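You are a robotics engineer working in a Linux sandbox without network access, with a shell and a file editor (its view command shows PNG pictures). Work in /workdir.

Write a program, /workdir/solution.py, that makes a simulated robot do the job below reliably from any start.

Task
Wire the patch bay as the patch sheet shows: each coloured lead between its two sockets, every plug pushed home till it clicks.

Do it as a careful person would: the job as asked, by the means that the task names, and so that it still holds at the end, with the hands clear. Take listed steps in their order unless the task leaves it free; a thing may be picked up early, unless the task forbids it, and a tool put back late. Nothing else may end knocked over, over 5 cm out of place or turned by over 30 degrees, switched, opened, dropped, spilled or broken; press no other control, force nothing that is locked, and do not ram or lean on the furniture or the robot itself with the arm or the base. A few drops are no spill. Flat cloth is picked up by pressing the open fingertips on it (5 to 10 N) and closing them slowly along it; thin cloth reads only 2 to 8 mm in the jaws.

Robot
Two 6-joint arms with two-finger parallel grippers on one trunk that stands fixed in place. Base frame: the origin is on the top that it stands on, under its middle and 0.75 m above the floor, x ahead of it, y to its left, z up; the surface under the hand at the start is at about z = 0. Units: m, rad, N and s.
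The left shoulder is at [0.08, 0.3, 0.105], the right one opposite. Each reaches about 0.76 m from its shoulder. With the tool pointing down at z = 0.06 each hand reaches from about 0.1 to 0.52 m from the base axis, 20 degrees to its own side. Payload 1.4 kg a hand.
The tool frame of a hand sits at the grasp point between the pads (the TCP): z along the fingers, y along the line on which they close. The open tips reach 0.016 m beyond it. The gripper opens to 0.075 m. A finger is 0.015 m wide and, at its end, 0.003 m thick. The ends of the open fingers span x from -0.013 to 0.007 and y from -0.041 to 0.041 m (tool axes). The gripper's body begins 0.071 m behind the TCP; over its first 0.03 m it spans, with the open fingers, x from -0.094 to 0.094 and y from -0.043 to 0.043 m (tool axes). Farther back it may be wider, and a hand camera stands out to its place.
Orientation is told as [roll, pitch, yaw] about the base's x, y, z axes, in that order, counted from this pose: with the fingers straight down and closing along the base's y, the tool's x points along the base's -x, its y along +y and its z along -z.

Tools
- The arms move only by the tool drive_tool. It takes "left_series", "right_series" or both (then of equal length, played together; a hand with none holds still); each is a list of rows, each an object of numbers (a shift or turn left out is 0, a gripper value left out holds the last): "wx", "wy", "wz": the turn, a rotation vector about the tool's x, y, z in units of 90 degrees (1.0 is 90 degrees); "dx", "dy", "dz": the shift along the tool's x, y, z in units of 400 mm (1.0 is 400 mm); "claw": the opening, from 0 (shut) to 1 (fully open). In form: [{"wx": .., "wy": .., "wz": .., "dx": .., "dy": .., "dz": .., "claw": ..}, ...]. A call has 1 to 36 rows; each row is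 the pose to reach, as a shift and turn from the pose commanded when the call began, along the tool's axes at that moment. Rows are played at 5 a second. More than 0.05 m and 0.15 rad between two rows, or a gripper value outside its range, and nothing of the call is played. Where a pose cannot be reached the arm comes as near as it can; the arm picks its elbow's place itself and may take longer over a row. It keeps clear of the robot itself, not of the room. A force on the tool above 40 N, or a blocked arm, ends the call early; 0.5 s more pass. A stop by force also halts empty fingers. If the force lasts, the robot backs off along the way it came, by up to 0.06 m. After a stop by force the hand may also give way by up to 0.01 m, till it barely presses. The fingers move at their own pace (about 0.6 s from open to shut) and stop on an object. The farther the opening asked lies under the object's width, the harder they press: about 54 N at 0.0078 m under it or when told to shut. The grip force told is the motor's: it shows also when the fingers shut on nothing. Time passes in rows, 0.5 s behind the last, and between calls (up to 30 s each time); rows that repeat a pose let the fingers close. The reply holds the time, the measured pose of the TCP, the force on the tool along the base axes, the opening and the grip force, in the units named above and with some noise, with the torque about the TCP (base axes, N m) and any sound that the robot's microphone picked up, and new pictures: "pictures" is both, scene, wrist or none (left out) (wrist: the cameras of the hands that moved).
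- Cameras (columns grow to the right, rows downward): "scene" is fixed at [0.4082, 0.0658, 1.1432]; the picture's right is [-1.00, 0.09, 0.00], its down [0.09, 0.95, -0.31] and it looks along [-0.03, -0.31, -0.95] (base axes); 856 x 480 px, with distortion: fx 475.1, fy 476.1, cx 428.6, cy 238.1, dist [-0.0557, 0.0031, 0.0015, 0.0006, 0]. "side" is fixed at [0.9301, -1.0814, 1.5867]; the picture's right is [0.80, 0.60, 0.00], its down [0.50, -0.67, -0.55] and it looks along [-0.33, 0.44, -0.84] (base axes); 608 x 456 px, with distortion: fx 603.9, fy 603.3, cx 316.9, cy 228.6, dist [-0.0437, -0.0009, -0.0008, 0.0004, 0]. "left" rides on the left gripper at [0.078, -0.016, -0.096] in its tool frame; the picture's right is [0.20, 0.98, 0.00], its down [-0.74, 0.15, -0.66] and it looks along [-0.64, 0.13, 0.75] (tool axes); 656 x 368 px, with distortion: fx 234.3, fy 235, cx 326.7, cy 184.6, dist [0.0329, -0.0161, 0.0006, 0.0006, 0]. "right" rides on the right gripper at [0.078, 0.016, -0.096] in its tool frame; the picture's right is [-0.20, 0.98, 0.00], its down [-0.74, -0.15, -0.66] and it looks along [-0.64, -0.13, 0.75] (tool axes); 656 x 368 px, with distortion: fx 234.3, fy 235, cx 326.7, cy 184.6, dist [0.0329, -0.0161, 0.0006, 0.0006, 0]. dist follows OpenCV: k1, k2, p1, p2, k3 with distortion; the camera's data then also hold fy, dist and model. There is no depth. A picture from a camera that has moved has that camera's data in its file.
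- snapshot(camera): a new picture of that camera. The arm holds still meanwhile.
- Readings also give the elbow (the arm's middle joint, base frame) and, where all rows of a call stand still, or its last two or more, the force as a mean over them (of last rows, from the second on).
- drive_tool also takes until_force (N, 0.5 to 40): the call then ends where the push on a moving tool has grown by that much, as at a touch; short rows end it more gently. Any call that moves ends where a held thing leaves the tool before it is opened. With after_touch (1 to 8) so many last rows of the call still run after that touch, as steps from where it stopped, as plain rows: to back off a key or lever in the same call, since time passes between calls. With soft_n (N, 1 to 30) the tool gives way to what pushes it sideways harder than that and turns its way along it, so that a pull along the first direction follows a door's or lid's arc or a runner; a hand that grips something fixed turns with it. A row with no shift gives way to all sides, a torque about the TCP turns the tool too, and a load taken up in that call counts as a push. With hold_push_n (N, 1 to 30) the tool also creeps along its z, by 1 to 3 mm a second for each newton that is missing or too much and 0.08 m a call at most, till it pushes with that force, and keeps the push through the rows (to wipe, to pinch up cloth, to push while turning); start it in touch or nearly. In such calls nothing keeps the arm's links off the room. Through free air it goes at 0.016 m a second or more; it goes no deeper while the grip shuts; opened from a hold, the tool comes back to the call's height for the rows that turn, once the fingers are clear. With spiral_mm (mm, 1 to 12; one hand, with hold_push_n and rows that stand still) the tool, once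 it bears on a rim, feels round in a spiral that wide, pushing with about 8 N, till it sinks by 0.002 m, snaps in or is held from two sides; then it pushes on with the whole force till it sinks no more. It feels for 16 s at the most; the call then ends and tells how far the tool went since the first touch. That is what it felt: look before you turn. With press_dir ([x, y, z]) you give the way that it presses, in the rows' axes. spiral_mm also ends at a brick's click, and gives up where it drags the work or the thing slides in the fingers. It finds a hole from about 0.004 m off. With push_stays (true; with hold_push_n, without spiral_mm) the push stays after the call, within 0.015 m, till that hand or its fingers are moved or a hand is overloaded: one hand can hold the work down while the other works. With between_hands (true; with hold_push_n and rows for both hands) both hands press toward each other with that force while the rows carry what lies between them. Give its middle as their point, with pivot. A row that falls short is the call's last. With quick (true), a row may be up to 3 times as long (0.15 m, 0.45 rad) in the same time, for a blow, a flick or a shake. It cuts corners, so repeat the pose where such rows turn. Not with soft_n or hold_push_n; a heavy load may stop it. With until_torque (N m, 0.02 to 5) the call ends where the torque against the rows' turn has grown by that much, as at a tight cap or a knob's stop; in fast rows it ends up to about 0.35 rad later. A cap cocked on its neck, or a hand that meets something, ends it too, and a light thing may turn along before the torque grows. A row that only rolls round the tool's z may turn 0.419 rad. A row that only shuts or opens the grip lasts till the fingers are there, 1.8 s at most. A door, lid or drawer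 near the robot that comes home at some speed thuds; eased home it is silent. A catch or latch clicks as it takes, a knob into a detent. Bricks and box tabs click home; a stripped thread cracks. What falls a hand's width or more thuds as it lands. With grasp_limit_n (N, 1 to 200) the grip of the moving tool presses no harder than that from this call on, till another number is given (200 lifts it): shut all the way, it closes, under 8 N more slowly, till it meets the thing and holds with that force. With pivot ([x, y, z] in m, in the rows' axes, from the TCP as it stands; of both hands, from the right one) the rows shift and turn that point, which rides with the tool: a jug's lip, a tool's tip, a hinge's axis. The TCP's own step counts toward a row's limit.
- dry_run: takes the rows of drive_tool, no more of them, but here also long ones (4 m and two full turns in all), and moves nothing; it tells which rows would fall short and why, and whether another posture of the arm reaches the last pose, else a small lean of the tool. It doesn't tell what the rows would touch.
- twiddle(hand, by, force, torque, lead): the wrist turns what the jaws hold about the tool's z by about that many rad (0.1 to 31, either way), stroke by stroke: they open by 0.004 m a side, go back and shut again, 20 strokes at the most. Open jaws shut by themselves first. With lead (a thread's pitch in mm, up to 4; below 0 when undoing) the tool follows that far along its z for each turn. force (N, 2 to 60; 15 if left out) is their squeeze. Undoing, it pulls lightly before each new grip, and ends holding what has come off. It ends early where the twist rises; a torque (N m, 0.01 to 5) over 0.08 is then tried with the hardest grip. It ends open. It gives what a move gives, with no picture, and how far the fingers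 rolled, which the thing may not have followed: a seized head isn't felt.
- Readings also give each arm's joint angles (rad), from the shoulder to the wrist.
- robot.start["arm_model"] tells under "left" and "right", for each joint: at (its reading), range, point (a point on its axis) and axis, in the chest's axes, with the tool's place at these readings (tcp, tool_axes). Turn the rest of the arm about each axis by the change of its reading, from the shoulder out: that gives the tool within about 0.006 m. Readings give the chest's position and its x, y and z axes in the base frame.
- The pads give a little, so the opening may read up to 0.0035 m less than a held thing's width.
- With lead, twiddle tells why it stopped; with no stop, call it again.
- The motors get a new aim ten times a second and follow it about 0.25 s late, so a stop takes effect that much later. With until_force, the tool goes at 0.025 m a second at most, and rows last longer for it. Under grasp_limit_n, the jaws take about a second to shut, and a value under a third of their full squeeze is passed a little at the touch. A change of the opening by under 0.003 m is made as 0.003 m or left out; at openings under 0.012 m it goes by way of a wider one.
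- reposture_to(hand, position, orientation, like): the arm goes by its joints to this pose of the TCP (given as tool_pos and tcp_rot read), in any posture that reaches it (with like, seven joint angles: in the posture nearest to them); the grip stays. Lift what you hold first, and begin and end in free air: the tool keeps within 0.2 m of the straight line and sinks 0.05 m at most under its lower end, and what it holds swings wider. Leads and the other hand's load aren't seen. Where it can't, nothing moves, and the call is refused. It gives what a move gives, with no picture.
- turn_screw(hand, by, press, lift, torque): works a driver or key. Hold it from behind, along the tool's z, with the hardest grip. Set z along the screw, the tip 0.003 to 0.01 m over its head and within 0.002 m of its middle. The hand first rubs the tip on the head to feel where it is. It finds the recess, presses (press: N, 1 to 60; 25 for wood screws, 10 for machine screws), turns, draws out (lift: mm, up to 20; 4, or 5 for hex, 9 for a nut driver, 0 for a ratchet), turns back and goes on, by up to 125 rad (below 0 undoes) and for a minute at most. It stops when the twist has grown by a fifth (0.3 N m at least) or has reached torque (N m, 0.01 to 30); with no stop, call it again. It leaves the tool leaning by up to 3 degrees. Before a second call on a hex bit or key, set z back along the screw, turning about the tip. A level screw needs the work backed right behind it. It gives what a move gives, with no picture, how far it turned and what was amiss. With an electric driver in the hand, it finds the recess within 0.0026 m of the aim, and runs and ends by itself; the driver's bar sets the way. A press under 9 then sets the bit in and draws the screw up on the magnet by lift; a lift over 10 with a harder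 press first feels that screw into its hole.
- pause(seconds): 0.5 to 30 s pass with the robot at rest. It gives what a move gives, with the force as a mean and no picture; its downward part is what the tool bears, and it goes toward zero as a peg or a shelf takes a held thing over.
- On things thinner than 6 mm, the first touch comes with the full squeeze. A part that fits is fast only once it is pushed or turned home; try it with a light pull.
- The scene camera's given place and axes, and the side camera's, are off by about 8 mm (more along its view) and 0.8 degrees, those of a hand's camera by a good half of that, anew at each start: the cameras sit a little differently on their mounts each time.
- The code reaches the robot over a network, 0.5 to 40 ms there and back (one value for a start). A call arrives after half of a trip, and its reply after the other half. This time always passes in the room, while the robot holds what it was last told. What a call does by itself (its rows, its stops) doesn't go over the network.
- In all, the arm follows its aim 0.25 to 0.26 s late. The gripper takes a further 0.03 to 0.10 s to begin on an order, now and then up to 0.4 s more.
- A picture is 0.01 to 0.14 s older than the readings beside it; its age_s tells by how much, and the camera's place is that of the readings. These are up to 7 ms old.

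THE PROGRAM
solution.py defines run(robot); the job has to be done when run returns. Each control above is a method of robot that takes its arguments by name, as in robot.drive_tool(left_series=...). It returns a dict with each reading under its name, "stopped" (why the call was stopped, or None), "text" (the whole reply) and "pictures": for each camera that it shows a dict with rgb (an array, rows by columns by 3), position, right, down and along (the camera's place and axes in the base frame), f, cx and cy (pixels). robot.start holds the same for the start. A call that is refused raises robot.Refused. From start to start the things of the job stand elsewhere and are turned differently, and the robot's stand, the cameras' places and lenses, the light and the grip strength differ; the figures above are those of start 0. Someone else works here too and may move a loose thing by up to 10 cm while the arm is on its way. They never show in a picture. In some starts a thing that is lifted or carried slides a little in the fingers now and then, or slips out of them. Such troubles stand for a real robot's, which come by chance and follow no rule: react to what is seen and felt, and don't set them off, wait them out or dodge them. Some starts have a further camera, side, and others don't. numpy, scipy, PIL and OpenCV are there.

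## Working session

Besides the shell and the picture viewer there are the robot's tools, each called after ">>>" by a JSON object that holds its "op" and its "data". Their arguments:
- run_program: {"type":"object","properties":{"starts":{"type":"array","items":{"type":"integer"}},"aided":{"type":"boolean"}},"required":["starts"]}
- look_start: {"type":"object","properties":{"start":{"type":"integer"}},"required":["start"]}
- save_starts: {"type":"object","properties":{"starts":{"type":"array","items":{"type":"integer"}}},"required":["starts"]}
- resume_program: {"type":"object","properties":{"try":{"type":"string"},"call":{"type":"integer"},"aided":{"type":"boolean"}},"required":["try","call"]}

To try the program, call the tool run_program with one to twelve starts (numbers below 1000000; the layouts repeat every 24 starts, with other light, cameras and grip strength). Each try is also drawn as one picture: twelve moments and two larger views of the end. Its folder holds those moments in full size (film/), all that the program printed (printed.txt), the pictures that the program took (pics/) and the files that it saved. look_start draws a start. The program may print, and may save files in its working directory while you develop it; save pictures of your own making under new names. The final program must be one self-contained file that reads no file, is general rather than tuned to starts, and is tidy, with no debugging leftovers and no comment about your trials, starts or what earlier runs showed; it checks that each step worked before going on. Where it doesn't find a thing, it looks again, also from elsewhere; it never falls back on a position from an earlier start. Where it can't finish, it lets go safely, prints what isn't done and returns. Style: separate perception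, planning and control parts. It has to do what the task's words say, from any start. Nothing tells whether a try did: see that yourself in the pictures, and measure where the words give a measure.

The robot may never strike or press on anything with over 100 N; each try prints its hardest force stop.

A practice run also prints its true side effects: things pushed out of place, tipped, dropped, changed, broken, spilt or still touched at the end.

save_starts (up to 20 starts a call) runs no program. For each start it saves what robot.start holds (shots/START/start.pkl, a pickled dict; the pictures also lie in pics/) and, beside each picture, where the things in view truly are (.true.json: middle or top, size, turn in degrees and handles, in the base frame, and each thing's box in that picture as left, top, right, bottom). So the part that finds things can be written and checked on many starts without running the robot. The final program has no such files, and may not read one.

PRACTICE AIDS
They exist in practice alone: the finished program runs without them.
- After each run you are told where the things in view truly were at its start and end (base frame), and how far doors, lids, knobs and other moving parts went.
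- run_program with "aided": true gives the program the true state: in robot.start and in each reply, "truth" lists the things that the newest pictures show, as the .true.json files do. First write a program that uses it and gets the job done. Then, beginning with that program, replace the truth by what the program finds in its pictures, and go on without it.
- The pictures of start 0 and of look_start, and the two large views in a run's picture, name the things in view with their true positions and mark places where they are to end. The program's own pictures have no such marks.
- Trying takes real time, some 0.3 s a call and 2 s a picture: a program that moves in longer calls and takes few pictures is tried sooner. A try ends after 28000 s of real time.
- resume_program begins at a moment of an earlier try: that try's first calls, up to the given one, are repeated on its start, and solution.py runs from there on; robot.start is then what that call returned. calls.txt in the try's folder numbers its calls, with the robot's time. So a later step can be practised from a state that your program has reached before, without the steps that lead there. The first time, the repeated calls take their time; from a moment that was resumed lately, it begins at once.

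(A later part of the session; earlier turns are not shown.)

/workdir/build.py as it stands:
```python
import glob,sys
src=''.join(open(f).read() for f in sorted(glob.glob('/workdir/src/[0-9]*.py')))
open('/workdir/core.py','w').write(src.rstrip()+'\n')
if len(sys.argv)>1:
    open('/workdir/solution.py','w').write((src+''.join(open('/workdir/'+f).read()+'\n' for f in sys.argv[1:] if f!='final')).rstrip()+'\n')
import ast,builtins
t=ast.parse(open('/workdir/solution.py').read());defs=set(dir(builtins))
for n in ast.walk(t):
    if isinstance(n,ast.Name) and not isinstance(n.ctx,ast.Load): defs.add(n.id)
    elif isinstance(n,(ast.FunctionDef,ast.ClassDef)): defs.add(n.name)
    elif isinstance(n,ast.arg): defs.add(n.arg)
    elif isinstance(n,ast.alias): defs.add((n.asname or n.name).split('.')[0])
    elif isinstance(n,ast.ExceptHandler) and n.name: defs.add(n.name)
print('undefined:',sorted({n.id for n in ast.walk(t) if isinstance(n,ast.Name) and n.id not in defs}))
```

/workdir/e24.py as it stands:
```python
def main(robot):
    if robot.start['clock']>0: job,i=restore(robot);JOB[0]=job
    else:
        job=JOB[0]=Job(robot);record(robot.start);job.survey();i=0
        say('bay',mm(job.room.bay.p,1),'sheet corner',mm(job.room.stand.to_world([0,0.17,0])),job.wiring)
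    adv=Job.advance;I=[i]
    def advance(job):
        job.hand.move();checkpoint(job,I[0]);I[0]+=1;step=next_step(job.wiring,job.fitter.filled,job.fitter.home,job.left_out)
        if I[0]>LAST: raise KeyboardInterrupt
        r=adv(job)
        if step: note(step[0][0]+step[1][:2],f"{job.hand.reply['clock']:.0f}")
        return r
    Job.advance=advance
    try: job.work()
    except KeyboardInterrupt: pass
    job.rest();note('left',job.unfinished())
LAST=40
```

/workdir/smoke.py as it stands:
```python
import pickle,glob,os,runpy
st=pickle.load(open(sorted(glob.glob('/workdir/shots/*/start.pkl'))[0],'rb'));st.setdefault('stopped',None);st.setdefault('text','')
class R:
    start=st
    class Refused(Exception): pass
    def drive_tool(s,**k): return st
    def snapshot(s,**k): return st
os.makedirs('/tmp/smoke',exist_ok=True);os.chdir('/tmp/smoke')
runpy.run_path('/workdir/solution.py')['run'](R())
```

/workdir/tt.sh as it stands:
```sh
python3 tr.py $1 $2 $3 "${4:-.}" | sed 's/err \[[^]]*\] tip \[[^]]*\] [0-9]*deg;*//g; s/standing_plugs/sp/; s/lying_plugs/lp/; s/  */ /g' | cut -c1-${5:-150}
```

View /workdir/v/a.png

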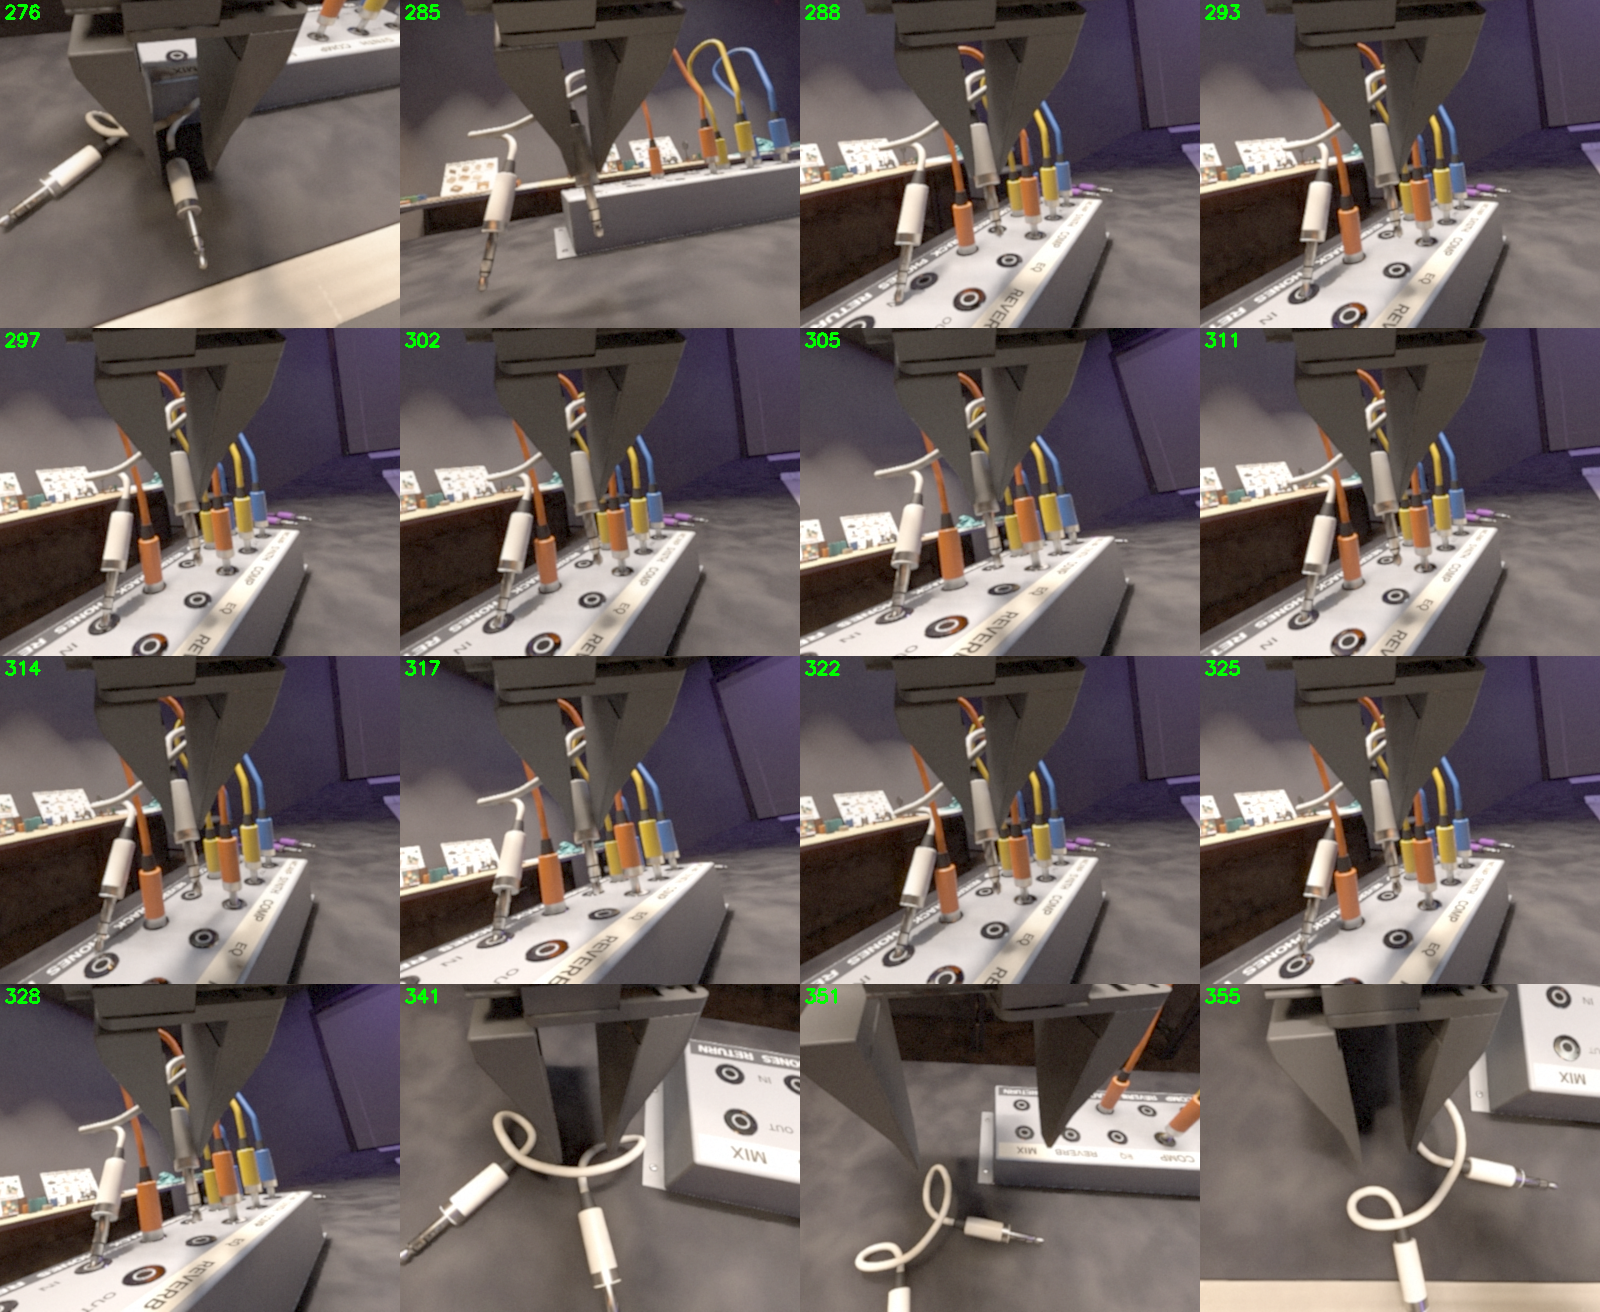

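```bash
cd /workdir && cat dev.py; cat tr.py; cat src/30_plugs.py
```

```text
# ---- development harness (not part of the final program)
import pickle, time, os, copy, glob, traceback, io
from collections import namedtuple
np.set_printoptions(precision=4,suppress=True,linewidth=170)
KEYS=('clock','left_','right_','chest ')
def extra(r): return ' | '.join(l for l in r['text'].split('\n') if not l.startswith(KEYS+('stops so far',)) and 'joints allow' not in l)
STACK=[];CALL=[0];TRUTH=[[]];JOB=[None];NOTES=[]
def say(*a):
    with open('trace.txt','a') as f: print(*a,file=f)
def note(*a):
    s=' '.join(str(x) for x in a);NOTES.append(s);say('##',s)
def mm(v,d=0): return '['+' '.join(f'{x*1000:.{d}f}' for x in v)+']'
def taxis(t):
    y=np.radians(t['yaw']);k=np.radians(t['tilt'])
    return np.array([-np.sin(y)*np.sin(k),np.cos(y)*np.sin(k),-np.cos(k)])
def tplugs(col): return [Plug(t['centre'],taxis(t)) for t in TRUTH[0] if t['name']==col+' jack plug']
def ypr(R):
    a=Rotation.from_matrix(R@FINGERS_DOWN).as_euler('ZYX',degrees=True);return f'{a[0]:.0f}/{-a[1]:.0f}/{a[2]:.0f}'
def record(r,**k):
    d={a:b for a,b in r.items() if a!='pictures'};d['pictures']={n:{a:(b if a!='rgb' else cv2.imencode('.png',b)[1]) for a,b in p.items()} for n,p in r.get('pictures',{}).items()}
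    d.update(k,call=CALL[0],tag='.'.join(STACK))
    with open('log.pkl','ab') as f: pickle.dump(d,f)
    if r.get('truth') and r.get('pictures'): TRUTH[0]=r['truth']
class Wrap:
    def __init__(s,robot): s.r=robot;s.start=robot.start;s.Refused=robot.Refused
    def drive_tool(s,**k):
        r=s.r.drive_tool(**k);CALL[0]+=1;return r
    def dry_run(s,**k):
        r=s.r.dry_run(**k);CALL[0]+=1;return r
    def snapshot(s,**k):
        r=s.r.snapshot(**k);CALL[0]+=1;record(r);say(CALL[0],'snapshot',k);return r
_play=Hand.play
def play(self,readings,claw,**o):
    ok=_play(self,readings,claw,**o);r=self.reply;a=self.arm
    record(r,side=self.side,command=(self.command.p,self.command.R),cal=(a.offsets,a.mount,a.shift),filled=dict(JOB[0].fitter.filled) if hasattr(JOB[0],'fitter') else {})
    P=self.pose;x=extra(r)
    say(f"{CALL[0]} {'.'.join(STACK[-2:])} t={r['clock']:.0f} p={mm(P.to_world(PAD))} {ypr(P.R)} e={mm(self.reading.p-self.command.p)} w={self.width*1000:.1f} {x[:220]}")
    if r['stopped'] or 'short by' in x or r.get('heard') not in (None,'','snap'): note(CALL[0],'.'.join(STACK[-1:]),re.sub(r'right hand out of reach.*?can: |stops so far[^|]*\| |\(right hand\)| \(1 is at the shoulder\)','',x)[:70])
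    return ok
Hand.play=play
def short(x):
    if isinstance(x,Plug): return f'P({mm(x.middle,1)} {x.axis.round(2)} {x.score:.2f})'.replace('  ',' ')
    if isinstance(x,Clutter): return ''
    if isinstance(x,Grasp): return f'G({mm(x.spot)} {x.place} {x.aside} {x.heading:.0f}/{x.tilt:.0f})'
    if isinstance(x,(tuple,list)): return '('+', '.join(short(y) for y in x)+')'
    if isinstance(x,float): return f'{x:.4f}'
    if isinstance(x,Pose): return f'{mm(x.p,1)}'
    if isinstance(x,View): return 'view'
    return str(x)[:60]
def traced(cls,name):
    f=getattr(cls,name)
    def g(*a,**k):
        STACK.append(name)
        try:
            r=f(*a,**k)
            if r is not None or name in('pinch','take_upright','find_standing'): say('   <',name,short(r))
            return r
        finally: STACK.pop()
    setattr(cls,name,g)
for cls in (Scout,Picker,Fitter,Job):
    for name,f in list(vars(cls).items()):
        if callable(f) and not name.startswith('_') and name not in ('look','upright','check_held','in_jaws','settle','empty','behind','close_look','heading_at','scene','spot_lead','look_for_plugs','advance','work','unfinished','find_free'): traced(cls,name)
_g=TablePlanner.grasp
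def _grasp(*a,**k):
    r=_g(*a,**k);say('    grasp',short(r));return r
TablePlanner.grasp=_grasp
def versus(p,col):
    T=tplugs(col)
    if not T: return ''
    t=min(T,key=lambda t:norm(t.middle-p.middle));d=max((t.axis,t.axis*[-1,-1,1]),key=lambda d:d@p.axis)
    return f'err {mm(p.middle-t.middle,1)} tip {mm(p.tip-t.middle-TIP*d,1)} {np.degrees(np.arccos(min(1,d@p.axis))):.0f}deg'
def truths(col): return ' T:'+' '.join(f'{mm(t.middle)}/{t.lean:.0f}' for t in tplugs(col)) if tplugs(col) else ''
def spy(name):
    f=globals()[name]
    def g(v,col,*a,**k):
        r=f(v,col,*a,**k);P=r if isinstance(r,list) else [r]
        if name=='held_plug':
            w=r.moved(v[-1].tool);say(f'     held th={upright_tilt(r):.0f} {mm(r.middle,1)} {r.score:.2f} tip {mm(w.tip,1)} lean {w.lean:.1f}',versus(w,col),'n',len(getattr(v[-1],'sockets',[])),'fix',mm(v[-1].tool.p-v[-1].reckoned.p,1),truths(col))
        else: say('    ',name,col,*[f'{mm(p.middle)}/{p.lean:.0f} {p.score:.2f} {versus(p,col)};' for p in P[:2]],truths(col))
        return r
    globals()[name]=g
_hs=hanging_side
def hanging_side(V,col,held,e):
    v=V[-1];r=_hs(V,col,held,e);T=sorted(tplugs(col),key=lambda t:t.middle[2]);say('     hanging',r,truths(col),mm(v.tool.to_own(T[0].middle)) if T else '');return r
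for n in ('held_plug','lying_plugs','standing_plugs','seated_plug'): spy(n)
def _get(s): return {k:v for k,v in vars(s).items() if k not in('logs','grey','open','channels')}
def _set(s,d):
    vars(s).update(d);s.open=np.ones(s.rgb.shape[:2],np.float32);s.logs=np.log(s.rgb.astype(np.float32)+6);s.grey=np.log(s.rgb.mean(axis=2,dtype=np.float32)+12);s.channels={}
View.__getstate__=_get;View.__setstate__=_set
class Pk(pickle.Pickler):
    def persistent_id(s,o):
        if isinstance(o,Wrap): return 'robot'
        if isinstance(o,dict) and 'pictures' in o: return 'reply'
        if isinstance(o,type) and o.__module__==Job.__module__: return 'c'+o.__name__
def checkpoint(job,i):
    r=job.hand.reply;b=io.BytesIO();Pk(b).dump((job,i));open(f'ck_{CALL[0]:04d}_{r["clock"]:.1f}_{r["right_tool_pos"][0]:.4f}_{r["right_tool_pos"][1]:.4f}.pkl','wb').write(b.getvalue());say('CHECKPOINT',i,'call',CALL[0])
def restore(robot,pattern='*/ck_*'):
    r=robot.start;F=glob.glob(f'/workdir/runs/{pattern}.pkl')
    def d(f):
        c,x,y=map(float,os.path.basename(f)[:-4].split('_')[2:]);return abs(c-r['clock'])/100+abs(x-r['right_tool_pos'][0])+abs(y-r['right_tool_pos'][1])
    f=min(F,key=d);print('resume',f[14:],round(d(f),4));CALL[0]=int(os.path.basename(f).split('_')[1])
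    class U(pickle.Unpickler):
        def persistent_load(s,k): return robot if k=='robot' else r if k=='reply' else globals()[k[1:]]
    job,i=U(open(f,'rb')).load();job.room.arm=job.hand.arm
    return job,i
import builtins;_print=builtins.print
def print(*a,**k):
    if not k and str(a[0]).startswith('Setback'): note(CALL[0],*a)
    else: _print(*a,**k)
def run(robot):
    robot=Wrap(robot);t=time.process_time()
    try: main(robot)
    except Trouble as e: note('TROUBLE',CALL[0],e)
    except Exception: note(re.sub(r'\s*[~^]{3,}','',traceback.format_exc())[-400:])
    print(' ; '.join(NOTES)[-900:]);print('cpu',round(time.process_time()-t))
WATCH=[False];EVERY=[]
def watch(job,y=-0.11):
    if WATCH[0]: return
    h=Hand(job.robot,'left');r=job.robot.dry_run if 0 else None
    h.reply=job.hand.reply;h.command=h.reading
    h.move(Pose([0.45,0.2,0.22],attitude(-50,35)),Pose([0.47,y,0.15],attitude(-85,50)),claw=0);WATCH[0]=True
_play2=Hand.play
def play2(self,readings,claw,**o):
    if not(WATCH[0] and self.side=='right'): return _play2(self,readings,claw,**o)
    n=4 if STACK and STACK[-1] in EVERY else 99;ok=True
    while readings and ok:
        part,readings=readings[:n],readings[n:]
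        ok=_play2(self,part,claw,**(dict(o,pictures='none') if readings else o))
        if STACK[-1:] not in (['align'],['bear_down'],['push_in']): self.robot.snapshot(camera='left')
    return ok
Hand.play=play2
import sys,re
t=open('/workdir/runs/'+sys.argv[1]+'/trace.txt').read().split('\n');a,b=int(sys.argv[2]),int(sys.argv[3]);keep=sys.argv[4] if len(sys.argv)>4 else '.'
n=0
for l in t:
    m=re.match(r'(\d+) ',l)
    if m: n=int(m[1])
    if a<=n<=b and not l.startswith('##') and 'snapshot' not in l and re.search(keep,l):
        l=re.sub(r'right hand out of reach.*?can: row \d+ ','',l);l=re.sub(r' +',' ',l).replace('[ ','[').replace('(1 is at the shoulder)','');l=re.sub(r' t=\d+','',l)
        print(l[:210])
# =============================================================================
# Perception: plugs
# =============================================================================

# Places along a plug, counted from its middle toward its tip, and its radii.
BOOT_END, BOOT, SHOULDER, BARREL, COLLAR, SHAFT, TIP = -0.0385, -0.0345, -0.0277, -0.0125, 0.0026, 0.0086, 0.0385
RINGS = (0.0231, 0.0291)
BARREL_RADIUS, SHAFT_RADIUS = 0.0072, 0.0032
PLUG_SPACING = 0.048

# Hue as an angle in the plane (log red/green, log green/blue), its spread, and the least chroma.
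HUES = {"yellow": (80, 20, 0.5), "orange": (47, 17, 0.7), "purple": (-56, 25, 0.3), "blue": (-132, 25, 0.3), "white": None}


class Plug:
    """A plug's middle and the direction of its tip, or a stack of them."""

    def __init__(self, middle, axis, score=0.0):
        self.middle, self.axis, self.score = np.asarray(middle, float), unit(axis), score
        self.doubt = 0.0

    @staticmethod
    def through(point, place, axis):
        """The plug whose given place along it lies at the point."""
        return Plug(point - place * unit(axis), axis)

    def at(self, place):
        return self.middle + place * self.axis

    @property
    def tip(self):
        return self.at(TIP)

    @property
    def lean(self):
        return np.degrees(np.arccos(np.clip(-self.axis[..., 2], -1, 1)))

    def gaps(self, points, start=BOOT_END):
        """How far points are from the plug's axis between the given place and its tip."""
        along = np.clip((points - self.middle) @ self.axis, start, TIP)
        return norm(points - self.at(along[..., None]))

    def moved(self, pose):
        return Plug(pose.to_world(self.middle), self.axis @ pose.R.T, self.score)


def loose_in(hole):
    """A plug that sits in the hole short of home."""
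    return Plug.through(hole - 0.017 * UP, TIP, -UP)


def colour_match(logs, colour):
    """From 0 to 1, how well logarithms of (red, green, blue) fit the colour's name."""
    u, v = logs[..., 0] - logs[..., 1], logs[..., 1] - logs[..., 2]
    chroma = np.hypot(u, v)
    if not HUES.get(colour):
        lit = ramp(logs[..., 1], 3.0, 4.2) if colour == "white" else 1.0
        return lit * ramp(np.hypot(u - 0.04, v - 0.04), 0.45, 0.22)
    hue, spread, least = HUES[colour]
    off = (np.degrees(np.arctan2(v, u)) - hue + 180) % 360 - 180
    return ramp(chroma, 0.5 * least, 1.3 * least) * ramp(abs(off), 1.2 * spread, 0.6 * spread)


def channels_of(view, colour):
    """Brightness, two chroma channels and the match with the colour, as one image."""
    if colour not in view.channels:
        logs = cv2.GaussianBlur(view.logs, (0, 0), 0.8)
        image = np.dstack([cv2.GaussianBlur(view.grey, (0, 0), 0.5), logs[..., 0] - logs[..., 1],
                           logs[..., 1] - logs[..., 2], colour_match(logs, colour)])
        view.channels[colour] = image.astype(np.float32)
    return view.channels[colour]


def probe_table():
    """Groups of points on a plug as a camera sees it.

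    A point is (along, aside, toward the camera) in metres, then (along, aside) in steps of about a pixel.
    """
    def front(place, radius, angle, step=0):
        return place, radius * np.sin(angle), radius * np.cos(angle), step, 0

    def flanks(places, radius):
        return [[(place, side * radius, 0, 0, side * step) for place in places for side in (-1, 1)] for step in (-1, 1)]

    def across(place, radius, angles):
        return [[front(place, radius, angle, step) for angle in angles] for step in (-1, 1)]

    barrel = np.linspace(SHOULDER + 0.004, COLLAR - 0.003, 4)
    return {
        "skin": [[front(place, BARREL_RADIUS, angle) for place in barrel] for angle in (-0.6, 0, 0.6)],
        "barrel flanks": flanks(barrel, BARREL_RADIUS),
        "collar flanks": flanks([(COLLAR + SHAFT) / 2], BARREL_RADIUS),
        "shaft flanks": flanks([0.014, 0.020, 0.0263], SHAFT_RADIUS),
        "boot flanks": flanks([-0.033], 0.004),
        "shoulder": across(SHOULDER, BARREL_RADIUS, (-0.4, 0, 0.4)),
        "collar": across(COLLAR, BARREL_RADIUS, (-0.6, 0, 0.6)),
        "collar end": across(SHAFT, BARREL_RADIUS, (-0.9, 0.9)),
        "boot": [[front(-0.034, 0.004, angle) for angle in (-0.3, 0.3)]],
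        "cable": [[front(place, 0.0025, 0) for place in (-0.043, -0.049)]],
        "rings": [[front(place + shift, SHAFT_RADIUS, angle) for place in RINGS for angle in (-0.4, 0.4)]
                  for shift in (-0.0024, 0, 0.0024)],
        "beside": [[(place, side * 0.011, 0, 0, side) for place in barrel[1:3] for side in (-1, 1)]],
    }


PROBES = {name: np.array(points, float) for name, points in probe_table().items()}


def plug_evidence(view, colour, plugs, blur=0.0, shaft=1.0):
    """From about 0 to 1 for each of the plugs: how well the view shows it. A blur forgives that much error."""
    eye = view.pose.p - plugs.middle
    aside = unit(np.cross(plugs.axis, eye))
    axes = np.stack([plugs.axis, aside, np.cross(aside, plugs.axis)], 1)
    pixel = norm(eye) / view.focal[0]
    step = np.maximum(pixel, blur)
    table = np.concatenate([points.reshape(-1, 5) for points in PROBES.values()])
    own = table[:, :3] + step[:, None, None] * np.pad(table[:, 3:], ((0, 0), (0, 1)))
    values = view.sample(channels_of(view, colour), plugs.middle[:, None] + own @ axes)
    ends = np.cumsum([points[..., 0].size for points in PROBES.values()])[:-1]
    seen = {name: part.reshape((len(step),) + points.shape[:2] + (4,))
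            for (name, points), part in zip(PROBES.items(), np.split(values, ends, axis=1))}

    def soft(x, scale=0.35):
        return x / (abs(x) + scale)

    def edge(name):
        jump = seen[name][:, 0] - seen[name][:, 1]
        return soft(norm(jump[..., :3] * [1, 0.7, 0.7])).mean(axis=1)

    def mean(name, channel):
        return seen[name][..., channel].mean(axis=(1, 2))

    skin, rings = seen["skin"], seen["rings"][..., 0]
    tint = mean("skin", 3)
    rough = soft(norm(np.diff(skin[..., :3], axis=2)), 0.6).mean(axis=(1, 2))
    shoulder = soft(np.diff(seen["shoulder"][..., 0], axis=1)).mean(axis=(1, 2))
    boot = soft(skin[:, 1, :, 0].mean(axis=1) - mean("boot", 0))
    ring = soft(np.minimum(rings[:, 0], rings[:, 2]) - rings[:, 1], 0.2).mean(axis=1)
    score = (2.5 * edge("barrel flanks") + 0.7 * edge("collar flanks") + 0.4 * edge("boot flanks") + shoulder + 0.7 * boot
             + edge("collar") + 0.6 * edge("collar end") - 2.0 * rough + 2.0 * tint + 0.5 * mean("cable", 3)
             + shaft * (1.2 * edge("shaft flanks") + 1.5 * ring * ramp(step, 0.0016, 0.0008)))
    if HUES.get(colour):
        score -= 0.7 * mean("beside", 3) + 0.7 * seen["collar"][:, 1, :, 3].mean(axis=1)
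    inside = (skin[..., 0] > 0).all(axis=(1, 2))
    return inside * score * (0.4 + 0.6 * ramp(tint, 0.0, 0.4)) / (6.0 + 1.2 * shaft)


def best_plug(judge, build, seeds, spread, rounds=7, starts=4, count=150):
    """Climb from the best seeds to the parameters whose plug the judge likes most.

    build makes plugs of parameters; judge(plugs, blur) scores them; spread is how far apart the seeds are.
    """
    random = np.random.default_rng(0)
    scores = np.concatenate([judge(build(seeds[i:i + 2000]), 0.002) for i in range(0, len(seeds), 2000)])
    chosen = []
    for index in np.argsort(-scores)[:200]:
        if len(chosen) < starts and all(np.abs((seeds[index] - other) / spread).max() > 2 for other in chosen):
            chosen.append(seeds[index])
    found = []
    for centre in chosen:
        shape = np.diag(np.square(spread))
        for blur in np.geomspace(0.0015, 0.0002, rounds):
            tries = np.vstack([centre, random.multivariate_normal(centre, shape, count)])
            elite = tries[np.argsort(-judge(build(tries), blur))[:count // 8]]
            shape = 0.25 * shape + 0.9 * np.cov(elite.T)
            centre = elite[:count // 20].mean(axis=0)
        plugs = build(centre[None])
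        found.append(Plug(plugs.middle[0], plugs.axis[0], float(judge(plugs, 0.0)[0])))
    return sorted(found, key=lambda plug: -plug.score)


def judge_in(views, colour, shaft=1.0):
    return lambda plugs, blur: np.mean([plug_evidence(view, colour, plugs, blur, shaft) for view in views], axis=0) - plugs.doubt


def grid_of(*axes):
    return np.stack(np.meshgrid(*axes, indexing="ij"), -1).reshape(-1, len(axes))


def cable_evidence(view, colour, lines):
    """From 0 to 1: how well the view shows a cable along the best of the lines, which are rows of points."""
    across = unit(np.cross(np.gradient(lines, axis=-2), lines - view.pose.p))
    middle, left, right = (view.sample(channels_of(view, colour), lines + shift * across) for shift in (0.0, -0.0055, 0.0055))
    if HUES[colour]:
        hue, _, least = HUES[colour]
        weights, tint = np.array([0, np.cos(np.radians(hue)), np.sin(np.radians(hue)), 0]) / least, 1.0
    else:
        weights, tint = np.array([1.4, 0, 0, 0]), middle[..., 3]
    ridge = tint * ramp(middle @ weights - np.maximum(left @ weights, right @ weights), 0.05, 0.5)
    return np.where(view.sample(view.open, lines) > 0.5, ridge, 0.4).mean(axis=-1).max()


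def trailing_cables(plug):
    """Lines along which the cable may leave a lying plug."""
    aside, skew, bend = grid_of([-0.002, 0.0, 0.002], np.arange(-0.24, 0.25, 0.06), np.arange(-12, 12.1, 1.5)).T[..., None]
    run = np.arange(0.005, 0.06, 0.005)
    off = aside + skew * run + bend * run ** 2
    return plug.at(BOOT_END - run[:, None]) + off[..., None] * np.cross(plug.axis, UP) - 0.003 * UP


def hanging_side(views, colour, held, expected):
    """To which side of the upright plug in the jaws its cable hangs down: 1 left, -1 right. In doubt, as expected."""
    drop = np.arange(0.0, 0.055, 0.005)[:, None]
    aside, slant = grid_of(np.arange(0.018, 0.1, 0.0015), np.arange(-0.4, 0.41, 0.05)).T[..., None, None]
    margin = 0.14 * expected
    for view, side in product(views, (1, -1)):
        lines = held.moved(view.tool).at(COLLAR) - drop * UP + side * (aside + slant * drop) * view.tool.R[:, 1]
        margin += side * cable_evidence(view, colour, lines)
    return 1 if margin >= 0 else -1


def lying_plugs(view, colour, centre, reach, cable_weight=0.3):
    """Plugs that lie flat on the table within reach (x, y) of the centre; the best first."""
    places = grid_of(*[np.arange(at - half, at + half, 0.004) for at, half in zip(centre, reach)], [BARREL_RADIUS])
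    ring = np.column_stack([np.cos(np.arange(8) * np.pi / 4), np.sin(np.arange(8) * np.pi / 4), np.zeros(8)])
    blob = view.sample(channels_of(view, colour), places[:, None] + 0.003 * ring[::2]).mean(axis=1)
    likely = blob[:, 3] * view.sample(view.open, places)
    if not HUES[colour]:
        around = np.sort(view.sample(view.grey, places[:, None] + 0.016 * ring), axis=1)[:, 4]
        likely *= ramp(blob[:, 0], 3.5, 5.6) * ramp(blob[:, 0] - around, 0.1, 0.8)
    chosen = np.argsort(-likely)[:600]
    chosen = chosen[likely[chosen] > 0.15]
    if not len(chosen):
        return []
    seeds = np.array([[x, y, angle] for x, y, _ in places[chosen] for angle in np.radians(np.arange(0, 360, 15))])

    def build(x):
        axis = np.column_stack([np.cos(x[:, 2]), np.sin(x[:, 2]), np.zeros(len(x))])
        return Plug.through(np.column_stack([x[:, :2], np.full(len(x), BARREL_RADIUS)]), BARREL, axis)
    judge, spread = judge_in([view], colour), np.array([0.003, 0.003, 0.15])
    plugs = best_plug(judge, build, seeds, spread, starts=6)
    flips = [np.append(plug.at(BARREL)[:2], np.arctan2(-plug.axis[1], -plug.axis[0])) for plug in distinct(plugs)[:3]]
    plugs += [best_plug(judge, build, flip[None], spread)[0] for flip in flips]
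    for plug in plugs:
        plug.score += cable_weight * (cable_evidence(view, colour, trailing_cables(plug)) - 0.9)
    return distinct([plug for plug in plugs if view.sample(view.open, plug.at(BARREL)) > 0.5])


def distinct(plugs, apart=0.012):
    """The best of the plugs in each place, the best of all first."""
    kept = []
    for plug in sorted(plugs, key=lambda plug: -plug.score):
        if all(norm(plug.at(BARREL) - other.at(BARREL)) > apart for other in kept):
            kept.append(plug)
    return kept


def held_plug(views, colour, guess, spread):
    """The plug in the jaws, in the tool's frame, from views in which it sat the same way."""
    def build(x):
        pitch = np.arctan2(guess.axis[0], guess.axis[2]) + x[:, 3]
        axis = np.column_stack([np.sin(pitch), x[:, 4], np.cos(pitch)])
        facing = np.column_stack([np.cos(pitch), np.zeros(len(x)), -np.sin(pitch)])
        plugs = Plug(guess.middle * [1, 0, 1] + x[:, :1] * axis + x[:, 1:2] * facing + x[:, 2:3] * [0, 1, 0], axis)
        plugs.doubt = 0.008 * np.sum(np.square(x / doubt), axis=1)
        return plugs

    def judge(plugs, blur):
        return np.mean([plug_evidence(view, colour, plugs.moved(view.tool), blur) for view in views], axis=0) - plugs.doubt
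    colour = colour if HUES[colour] else "grey"
    doubt = np.array([3 * spread, spread, 0.002, 15 * spread, 0.03])
    seeds = np.random.default_rng(0).normal(size=(1200, 5)) * doubt
    return best_plug(judge, build, seeds, np.array([0.002, 0.002, 0.001, 0.04, 0.02]), rounds=10, starts=2)[0]


def standing_plugs(view, colour, near, reach, holes, most_lean=27):
    """Plugs whose tips rest on the bay, or loosely in one of the holes, within reach of a point; the best first."""
    def build(x):
        lean = np.maximum(norm(x[:, 3:]), 1e-6)[:, None]
        axes = np.column_stack([x[:, 3:] * np.sin(lean) / lean, -np.cos(lean)])
        plugs = Plug.through(near * [1, 1, 0] + x[:, :3] + BAY_HEIGHT * UP, TIP, axes)
        in_hole = norm(plugs.tip[:, None, :2] - holes[:, :2]).min(axis=1, initial=1.0) < 0.005
        rise = x[:, 2] - SHAFT_RADIUS * (1 - np.cos(lean[:, 0]))
        plugs.doubt = 0.02 * np.square((rise - np.where(in_hole, np.clip(rise, -0.01, 0.0), 0.0)) / 0.002)
        return plugs
    most = np.radians(most_lean)
    count = int(np.clip(1.2e8 * (reach * most) ** 2, 2000, 300000))
    seeds = np.random.default_rng(0).uniform([-reach, -reach, -0.002, -most, -most], [reach, reach, 0.002, most, most], (count, 5))
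    seeds = seeds[norm(seeds[:, 3:]) < most + 0.15]
    image, plugs = channels_of(view, colour), build(seeds)
    skin, boot = (view.sample(image, np.stack([plugs.at(place) for place in places])).mean(axis=0)
                  for places in ((-0.021, -0.004), (BOOT,)))
    seeds = seeds[np.argsort(-skin[:, 3] - 0.5 * ramp(skin[:, 0] - boot[:, 0], -0.3, 1.0))[:20000]]
    sunk = [np.append((hole - near)[:2], [-0.009, *lean]) for hole in holes if norm((hole - near)[:2]) < 1.4 * reach
            for lean in grid_of([-0.1, 0.0, 0.1], [-0.1, 0.0, 0.1])]
    seeds = np.vstack([seeds, *sunk])
    return distinct(best_plug(judge_in([view], colour), build, seeds, np.array([0.004, 0.004, 0.002, 0.08, 0.08]), rounds=10))


def seated_plug(views, colour, hole):
    """The plug that sits in a socket, loosely or all the way home."""
    def build(x):
        plugs = Plug.through(hole + x[:, :3] * [1, 1, 0], SHAFT + abs(x[:, 2:3]), np.column_stack([x[:, 3:], -np.ones(len(x))]))
        wobble = np.interp(abs(x[:, 2]), [0.012, 0.018], [0.03, 0.12])
        too_high = np.maximum(abs(x[:, 2]) / 0.022, 1) ** 8 - 1
        plugs.doubt = 0.02 * (np.square(norm(x[:, :2]) / 0.002) + np.square(norm(x[:, 3:]) / wobble) + too_high)
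        return plugs
    seeds = np.random.default_rng(0).uniform([-0.002, -0.002, 0, -0.12, -0.12], [0.002, 0.002, 0.022, 0.12, 0.12], (900, 5))
    return best_plug(judge_in(views, colour, 0.0), build, seeds, np.array([0.001, 0.001, 0.003, 0.04, 0.04]), starts=2)[0]
```

```bash
cd /workdir && echo "LAST=4" > e32.py && python3 build.py dev.py e24.py e32.py && timeout 500 python3 smoke.py | tail -2
```

```text
undefined: []
TROUBLE 11 the sockets could not be made out
cpu 2
```

>>> {"op": "run_program", "data": {"starts": [7207], "aided": true}}

```text
start 7207: the program ran to its end; ended at 584 s after 295 calls; force stops 0; side effects: none; picture: runs/064_start7207/film.png
truly, at the start (base frame, m): purple patch lead middle [0.394, -0.646, 0.004]; purple jack plug middle [0.294, -0.627, 0.007], turned 66.0 degrees; purple jack plug middle [0.314, -0.583, 0.007], turned 66.0 degrees; yellow patch lead middle [0.297, -0.539, 0.004]; yellow jack plug middle [0.198, -0.512, 0.007], turned 60.0 degrees; yellow jack plug middle [0.222, -0.471, 0.007], turned 60.0 degrees; white patch lead middle [0.231, -0.197, 0.049]; white jack plug middle [0.171, -0.209, 0.007], turned 83.0 degrees; white jack plug middle [0.177, -0.162, 0.007], turned 83.0 degrees; blue patch lead middle [0.311, 0.051, 0.004]; blue jack plug middle [0.231, -0.013, 0.007], turned 115.0 degrees; blue jack plug middle [0.211, 0.031, 0.007], turned 115.0 degrees; orange patch lead middle [0.381, 0.134, 0.004]; orange jack plug middle [0.28, 0.146, 0.007], turned 70.0 degrees; orange jack plug middle [0.297, 0.191, 0.007], turned 70.0 degrees; burnt valve middle [0.2, 0.48, 0.044], turned 90.0 degrees
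truly, at the end (base frame, m): purple patch lead middle [0.394, -0.646, 0.004]; purple jack plug middle [0.294, -0.627, 0.007], turned 66.0 degrees; purple jack plug middle [0.314, -0.583, 0.007], turned 66.0 degrees; yellow patch lead middle [0.304, -0.357, 0.156]; yellow jack plug middle [0.271, -0.355, 0.066], turned 41.0 degrees; yellow jack plug middle [0.309, -0.354, 0.054], turned 27.0 degrees; white patch lead middle [0.254, -0.072, 0.021]; white jack plug middle [0.187, -0.084, 0.008], turned -156.0 degrees; white jack plug middle [0.206, -0.06, 0.007], turned 86.0 degrees; blue patch lead middle [0.302, -0.402, 0.157]; blue jack plug middle [0.271, -0.398, 0.066], turned 43.0 degrees; blue jack plug middle [0.309, -0.397, 0.054], turned 31.0 degrees; orange patch lead middle [0.303, -0.291, 0.157]; orange jack plug middle [0.271, -0.312, 0.066], turned 41.0 degrees; orange jack plug middle [0.309, -0.268, 0.054], turned 39.0 degrees; burnt valve middle [0.2, 0.48, 0.044], turned 90.0 degrees
bbl 111 ; bye 249 ; bor 386 ; 291 Setback: the white lead would not stand on the bay ; bwh 581 ; left ['yellow', 'orange', 'purple', 'blue', 'white']
cpu 39
```

```bash
cd /workdir; ls -l --time-style=full-iso runs/064_start7207 | cut -c25-; grep -n CHECKPOINT runs/064_start7207/trace.txt; sh tt.sh 064_start7207 236 292 "standing|held|hanging|land|<" 200
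```

```text
     6599 1970-01-01 00:00:00.000000000 +0000 calls.txt
  3223849 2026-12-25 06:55:10.781609757 +0000 ck_0011_18.2_0.3092_0.0005.pkl
  6947985 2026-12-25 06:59:54.418518449 +0000 ck_0067_111.8_0.2696_-0.3319.pkl
  6948022 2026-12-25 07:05:47.615220782 +0000 ck_0148_250.1_0.2705_-0.2906.pkl
  6948058 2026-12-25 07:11:23.840558006 +0000 ck_0224_386.7_0.2554_-0.2239.pkl
  6948238 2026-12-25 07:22:36.730992049 +0000 ck_0294_581.9_0.2020_-0.0838.pkl
     4096 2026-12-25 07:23:12.311511175 +0000 film
  1262828 1970-01-01 00:00:00.000000000 +0000 film.png
 44154447 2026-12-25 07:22:39.548214077 +0000 log.pkl
    12288 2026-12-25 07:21:42.659840857 +0000 pics
      157 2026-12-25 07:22:39.551046532 +0000 printed.txt
   124679 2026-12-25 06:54:35.452184003 +0000 solution.py
    54354 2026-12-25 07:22:39.551046532 +0000 trace.txt
16:CHECKPOINT 0 call 11
126:CHECKPOINT 1 call 67
292:CHECKPOINT 2 call 148
443:CHECKPOINT 3 call 224
605:CHECKPOINT 4 call 294
 < find_lead ((P([169.4 -117.0 7.2] [-1. -0.03 0. ] 1.02), P([210.6 -99.5 7.2] [-0.88 0.48 0. ] 0.83)), )
 < pinch P([4.8 0.0 18.4] [0.81 0. 0.58] 0.00)
 held th=55 [7.3 1.2 18.8] 0.86 tip [166.9 -124.0 27.6] lean 0.9 n 0 fix [0.0 0.0 0.0] T:[172 -123 63]/6 [198 -101 50]/31
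 held th=79 [9.6 1.9 14.4] 0.79 tip [146.6 -125.8 31.7] lean 24.5 n 0 fix [0.0 0.0 0.0] T:[172 -123 63]/6 [198 -101 50]/31
 < stand_up P([7.3 1.2 18.8] [0.82 0.01 0.58] 0.86)
 hanging -1 T:[167 -117 367]/8 [171 -87 350]/33 [5 25 57]
 < hoist -1
 < take (P([7.3 1.2 18.8] [0.82 0.01 0.58] 0.86), -1)
249 set_in.land p=[298 -236 273] -29/54/1 e=[-0 1 1] w=12.8 
250 set_in.land p=[290 -230 124] -44/43/-1 e=[-1 -1 -1] w=12.8 
 sp white [316 -240 79]/27 1.13 T:[289 -226 110]/18 [315 -236 79]/35
 < find_standing P([315.7 -239.7 78.6] [-0.32 0.33 -0.89] 1.13)
251 set_in.land p=[269 -276 270] -28/54/-1 e=[-0 -1 -1] w=12.8 
252 set_in.land p=[259 -271 124] -44/43/-1 e=[-2 -3 -2] w=12.8 
 sp white [316 -298 83]/12 0.95 T:[258 -266 110]/18 [297 -279 89]/28
 sp white [316 -298 83]/12 0.95 [327 -310 82]/19 0.87 T:[258 -266 110]/18 [297 -279 89]/28
 < find_standing P([315.9 -297.9 82.7] [0.12 0.17 -0.98] 0.95)
253 set_in.land p=[257 -246 270] -30/54/6 e=[1 2 -1] w=12.8 
254 set_in.land p=[241 -240 124] -44/43/-1 e=[-2 -1 -1] w=12.8 
 sp white [269 -250 78]/28 1.10 T:[240 -236 110]/18 [268 -246 79]/34
 < find_standing P([269.1 -249.8 78.3] [-0.31 0.37 -0.88] 1.10)
255 set_in.land p=[266 -274 269] -28/55/-1 e=[-2 0 -2] w=12.8 
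256 set_in.land p=[259 -269 124] -44/43/-1 e=[-2 -2 -2] w=12.8 
 sp white [306 -289 84]/24 0.94 T:[258 -265 110]/18 [296 -277 89]/28
 sp white [316 -297 83]/12 0.96 [335 -316 81]/24 0.89 T:[258 -265 110]/18 [296 -277 89]/28
 < find_standing P([315.9 -297.1 82.5] [0.1 0.18 -0.98] 0.96)
257 set_in.land p=[258 -243 270] -30/55/7 e=[2 5 -1] w=12.8 
258 set_in.land p=[241 -240 124] -44/43/-1 e=[-2 -0 -1] w=12.8 
 sp white [270 -249 79]/28 1.11 T:[240 -236 110]/18 [269 -245 80]/34
 < find_standing P([269.9 -249.1 78.7] [-0.3 0.37 -0.88] 1.11)
259 set_in.land p=[266 -274 269] -28/54/-1 e=[-2 -1 -3] w=12.8 
260 set_in.land p=[258 -268 124] -44/43/-1 e=[-3 -1 -2] w=12.8 
 sp white [297 -282 84]/22 1.01 [307 -293 83]/12 0.97 T:[257 -264 110]/19 [293 -276 87]/29
 sp white [303 -289 85]/9 0.99 [315 -301 83]/11 0.87 T:[257 -264 110]/19 [293 -276 87]/29
 < find_standing P([297.0 -282.0 84.5] [-0.13 0.35 -0.93] 1.01)
261 set_in.land p=[262 -264 270] -30/55/1 e=[1 2 -2] w=12.8 
262 set_in.land p=[252 -261 123] -44/42/-1 e=[-2 -1 -2] w=12.8 
 sp white [279 -269 77]/32 1.13 [277 -266 82]/5 1.03 T:[250 -257 109]/19 [279 -266 78]/34
 < find_standing P([278.8 -268.6 77.4] [-0.33 0.42 -0.84] 1.13)
263 set_in.land p=[268 -275 270] -29/54/-1 e=[-1 -0 -2] w=12.8 
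264 set_in.land p=[259 -270 123] -43/43/-1 e=[-3 -2 -2] w=12.8 
 sp white [297 -283 84]/22 1.06 T:[257 -267 109]/19 [295 -279 86]/29
 sp white [297 -284 84]/22 1.06 T:[257 -267 109]/19 [295 -279 86]/29
 < find_standing P([297.4 -283.4 84.1] [-0.11 0.35 -0.93] 1.06)
265 set_in.land p=[304 -231 106] -43/54/-1 e=[-4 -2 -3] w=12.8 
 held th=55 [6.8 -1.5 20.2] 1.01 tip [301.6 -231.2 54.2] lean 1.6 n 0 fix [-0.9 0.1 0.3] T:[304 -231 92]/8 [322 -241 73]/36
 sp white [309 -233 77]/32 0.81 T:[304 -231 92]/8 [322 -241 73]/36
 sp white [322 -238 73]/42 1.02 [328 -252 73]/43 0.96 T:[304 -231 92]/8 [322 -241 73]/36
 < find_standing P([328.4 -252.4 73.3] [-0.67 0.1 -0.73] 0.96)
 < land (P([6.8 -1.5 20.2] [0.82 0.03 0.57] 1.01), P([328.4 -252.4 73.3] [-0.67 0.1 -0.73] 0.96))
267 set_in.land p=[298 -234 273] -29/55/0 e=[0 -0 0] w=12.8 
268 set_in.land p=[289 -228 124] -44/43/-1 e=[-2 -1 -2] w=12.8 
 sp white [317 -240 78]/30 1.11 T:[288 -225 110]/18 [315 -236 79]/34
 < find_standing P([316.6 -239.6 78.0] [-0.29 0.41 -0.86] 1.11)
269 set_in.land p=[268 -272 270] -28/55/-1 e=[-1 1 -1] w=12.8 
270 set_in.land p=[259 -268 125] -43/43/-1 e=[-3 -2 -1] w=12.8 
 sp white [295 -283 84]/22 1.03 T:[258 -264 111]/18 [292 -278 86]/30
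 sp white [296 -283 83]/23 1.02 T:[258 -264 111]/18 [292 -278 86]/30
 < find_standing P([295.0 -282.5 83.8] [-0.08 0.37 -0.93] 1.03)
271 set_in.land p=[263 -264 271] -30/55/2 e=[1 1 -1] w=12.8 
272 set_in.land p=[252 -260 124] -44/43/-1 e=[-3 -1 -2] w=12.8 
 sp white [280 -273 78]/34 1.09 [277 -270 83]/5 0.98 T:[251 -256 111]/18 [278 -268 79]/33
 sp white [280 -273 77]/34 1.09 [278 -270 83]/4 0.98 T:[251 -256 111]/18 [278 -268 79]/33
 < find_standing P([280.5 -272.7 77.5] [-0.34 0.45 -0.83] 1.09)
273 set_in.land p=[267 -272 269] -28/55/-1 e=[-1 -1 -3] w=12.8 
274 set_in.land p=[259 -267 125] -44/43/-1 e=[-2 -2 -1] w=12.8 
 sp white [290 -281 82]/22 1.04 T:[258 -264 111]/19 [288 -277 83]/31
 sp white [290 -281 82]/22 1.04 [305 -293 75]/39 0.83 T:[258 -264 111]/19 [288 -277 83]/31
 < find_standing P([290.0 -281.1 82.3] [-0.14 0.36 -0.93] 1.04)
275 set_in.land p=[262 -268 270] -28/55/-1 e=[-2 0 -2] w=12.8 
276 set_in.land p=[256 -262 125] -44/43/-0 e=[-2 -1 -2] w=12.8 
 sp white [286 -278 83]/8 1.04 T:[254 -258 111]/19 [283 -271 82]/32
 sp white [287 -278 83]/8 1.04 T:[254 -258 111]/19 [283 -271 82]/32
 < find_standing P([286.7 -277.8 82.6] [0.12 0.09 -0.99] 1.04)
277 set_in.land p=[304 -228 106] -44/55/-0 e=[-4 -1 -3] w=12.8 
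 held th=57 [6.4 -1.6 20.3] 0.99 tip [301.6 -227.2 54.0] lean 1.9 n 0 fix [-1.4 1.0 0.1] T:[305 -226 92]/7 [317 -239 74]/29
 sp white [309 -242 80]/25 0.72 [317 -253 81]/25 0.66 T:[305 -226 92]/7 [317 -239 74]/29
 sp white [338 -285 71]/48 0.73 [236 -186 71]/50 0.67 T:[305 -226 92]/7 [317 -239 74]/29
 < find_standing None
278 set_in.land p=[260 -253 273] -31/56/5 e=[2 3 1] w=12.8 
279 set_in.land p=[245 -249 124] -44/43/-1 e=[-3 -1 -2] w=12.8 
 sp white [271 -261 78]/32 1.08 [269 -259 83]/6 0.98 T:[244 -246 110]/19 [270 -258 78]/34
 sp white [271 -261 78]/32 1.08 [269 -259 83]/6 0.98 T:[244 -246 110]/19 [270 -258 78]/34
 < find_standing None
280 set_in.land p=[304 -226 105] -43/56/-0 e=[-3 -0 -3] w=12.8 
 held th=57 [6.6 -1.5 20.1] 0.98 tip [302.7 -226.0 53.7] lean 1.4 n 0 fix [-1.4 0.6 -0.0] T:[305 -225 92]/6 [322 -228 75]/40
 sp white [318 -249 80]/27 0.75 [307 -231 84]/9 0.74 T:[305 -225 92]/6 [322 -228 75]/40
 sp white [321 -228 75]/42 0.91 [346 -266 69]/52 0.82 T:[305 -225 92]/6 [322 -228 75]/40
 < find_standing None
281 set_in.land p=[270 -226 269] -29/55/4 e=[1 2 -3] w=12.4 
282 set_in.land p=[256 -222 124] -43/43/-1 e=[-3 -2 -2] w=12.4 
 sp white [281 -231 83]/7 1.03 T:[255 -218 110]/19 [282 -230 78]/33
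 sp white [283 -233 78]/33 1.11 [281 -231 83]/7 1.03 T:[255 -218 110]/19 [282 -230 78]/33
 < find_standing None
283 set_in.land p=[305 -226 107] -44/57/1 e=[-2 0 -2] w=12.4 
 held th=58 [6.6 -1.5 20.3] 0.98 tip [303.7 -225.6 55.2] lean 1.4 n 0 fix [-1.5 1.2 0.0] T:[306 -225 93]/6 [318 -227 74]/42
 sp white [312 -240 73]/44 0.72 [311 -236 83]/19 0.71 T:[306 -225 93]/6 [318 -227 74]/42
 sp white [320 -230 73]/43 0.97 [329 -248 70]/51 0.91 T:[306 -225 93]/6 [318 -227 74]/42
 < find_standing None
284 set_in.land p=[277 -261 271] -28/55/-1 e=[-1 -0 -1] w=12.4 
285 set_in.land p=[268 -255 124] -43/43/-1 e=[-3 -2 -2] w=12.4 
 sp white [231 -270 76]/39 0.77 [260 -244 79]/30 0.74 T:[266 -252 110]/19 [301 -271 102]/24
 sp white [276 -203 62]/66 0.87 [233 -277 71]/51 0.73 T:[266 -252 110]/19 [301 -271 102]/24
 < find_standing None
286 set_in.land p=[305 -227 106] -44/57/-0 e=[-3 -1 -3] w=12.4 
 held th=58 [6.3 -1.5 21.2] 0.95 tip [303.9 -228.6 54.7] lean 0.7 n 0 fix [-1.4 0.6 0.3] T:[306 -227 93]/5 [343 -232 72]/30
 sp white [310 -237 83]/18 0.70 T:[306 -227 93]/5 [343 -232 72]/30
 sp white [340 -232 74]/45 0.98 [313 -245 74]/41 0.74 T:[306 -227 93]/5 [343 -232 72]/30
 < find_standing P([340.4 -232.1 74.2] [-0.25 0.66 -0.71] 0.98)
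 < land (P([6.3 -1.5 21.2] [0.85 0.02 0.53] 0.95), P([340.4 -232.1 74.2] [-0.25 0.66 -0.71] 0.98))
 < set_in (P([6.3 -1.5 21.2] [0.85 0.02 0.53] 0.95), False)
```

```bash
cd /workdir && for d in runs/059* runs/060* runs/061* runs/062* runs/063*; do echo $d $(stat -c %y $d/solution.py | cut -c12-19) $(stat -c %y $d/printed.txt | cut -c12-19) $(wc -l < $d/calls.txt); done; uptime
```

```text
runs/059_start4807 04:02:14 04:07:47 266
runs/060_start7200 04:11:18 04:38:47 470
runs/060_start7201 04:11:44 04:35:42 409
runs/060_start7202 04:11:19 04:36:19 433
runs/060_start7203 04:11:44 04:37:07 423
runs/060_start7204 04:12:15 04:39:12 457
runs/060_start7205 04:11:45 04:36:55 430
runs/060_start7206 04:12:16 04:35:59 419
runs/060_start7207 04:12:14 05:08:02 875
runs/060_start7208 04:11:47 04:39:35 461
runs/060_start7209 04:11:19 04:37:02 420
runs/060_start7210 04:11:17 04:46:25 564
runs/060_start7211 04:12:19 04:38:34 435
runs/061_start7208 05:17:44 05:46:56 436
runs/061_start7210 05:17:42 05:44:50 414
runs/062_start7212 05:51:14 06:37:36 580
runs/062_start7213 05:51:51 06:15:57 412
runs/062_start7214 05:51:13 06:18:26 436
runs/062_start7215 05:52:34 06:18:16 431
runs/062_start7216 05:51:14 06:17:54 425
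runs/062_start7217 05:51:53 06:17:36 429
runs/062_start7218 05:52:34 06:18:54 435
runs/062_start7219 05:51:14 06:22:41 476
runs/062_start7220 05:52:31 06:28:35 993
runs/062_start7221 05:51:52 06:16:21 406
runs/062_start7222 05:52:27 06:22:15 439
runs/062_start7223 05:51:52 06:18:33 433
runs/063_start7220 06:40:11 06:41:02 15
 07:23:38 up 20:35,  0 users,  load average: 0.00, 0.02, 0.07
```

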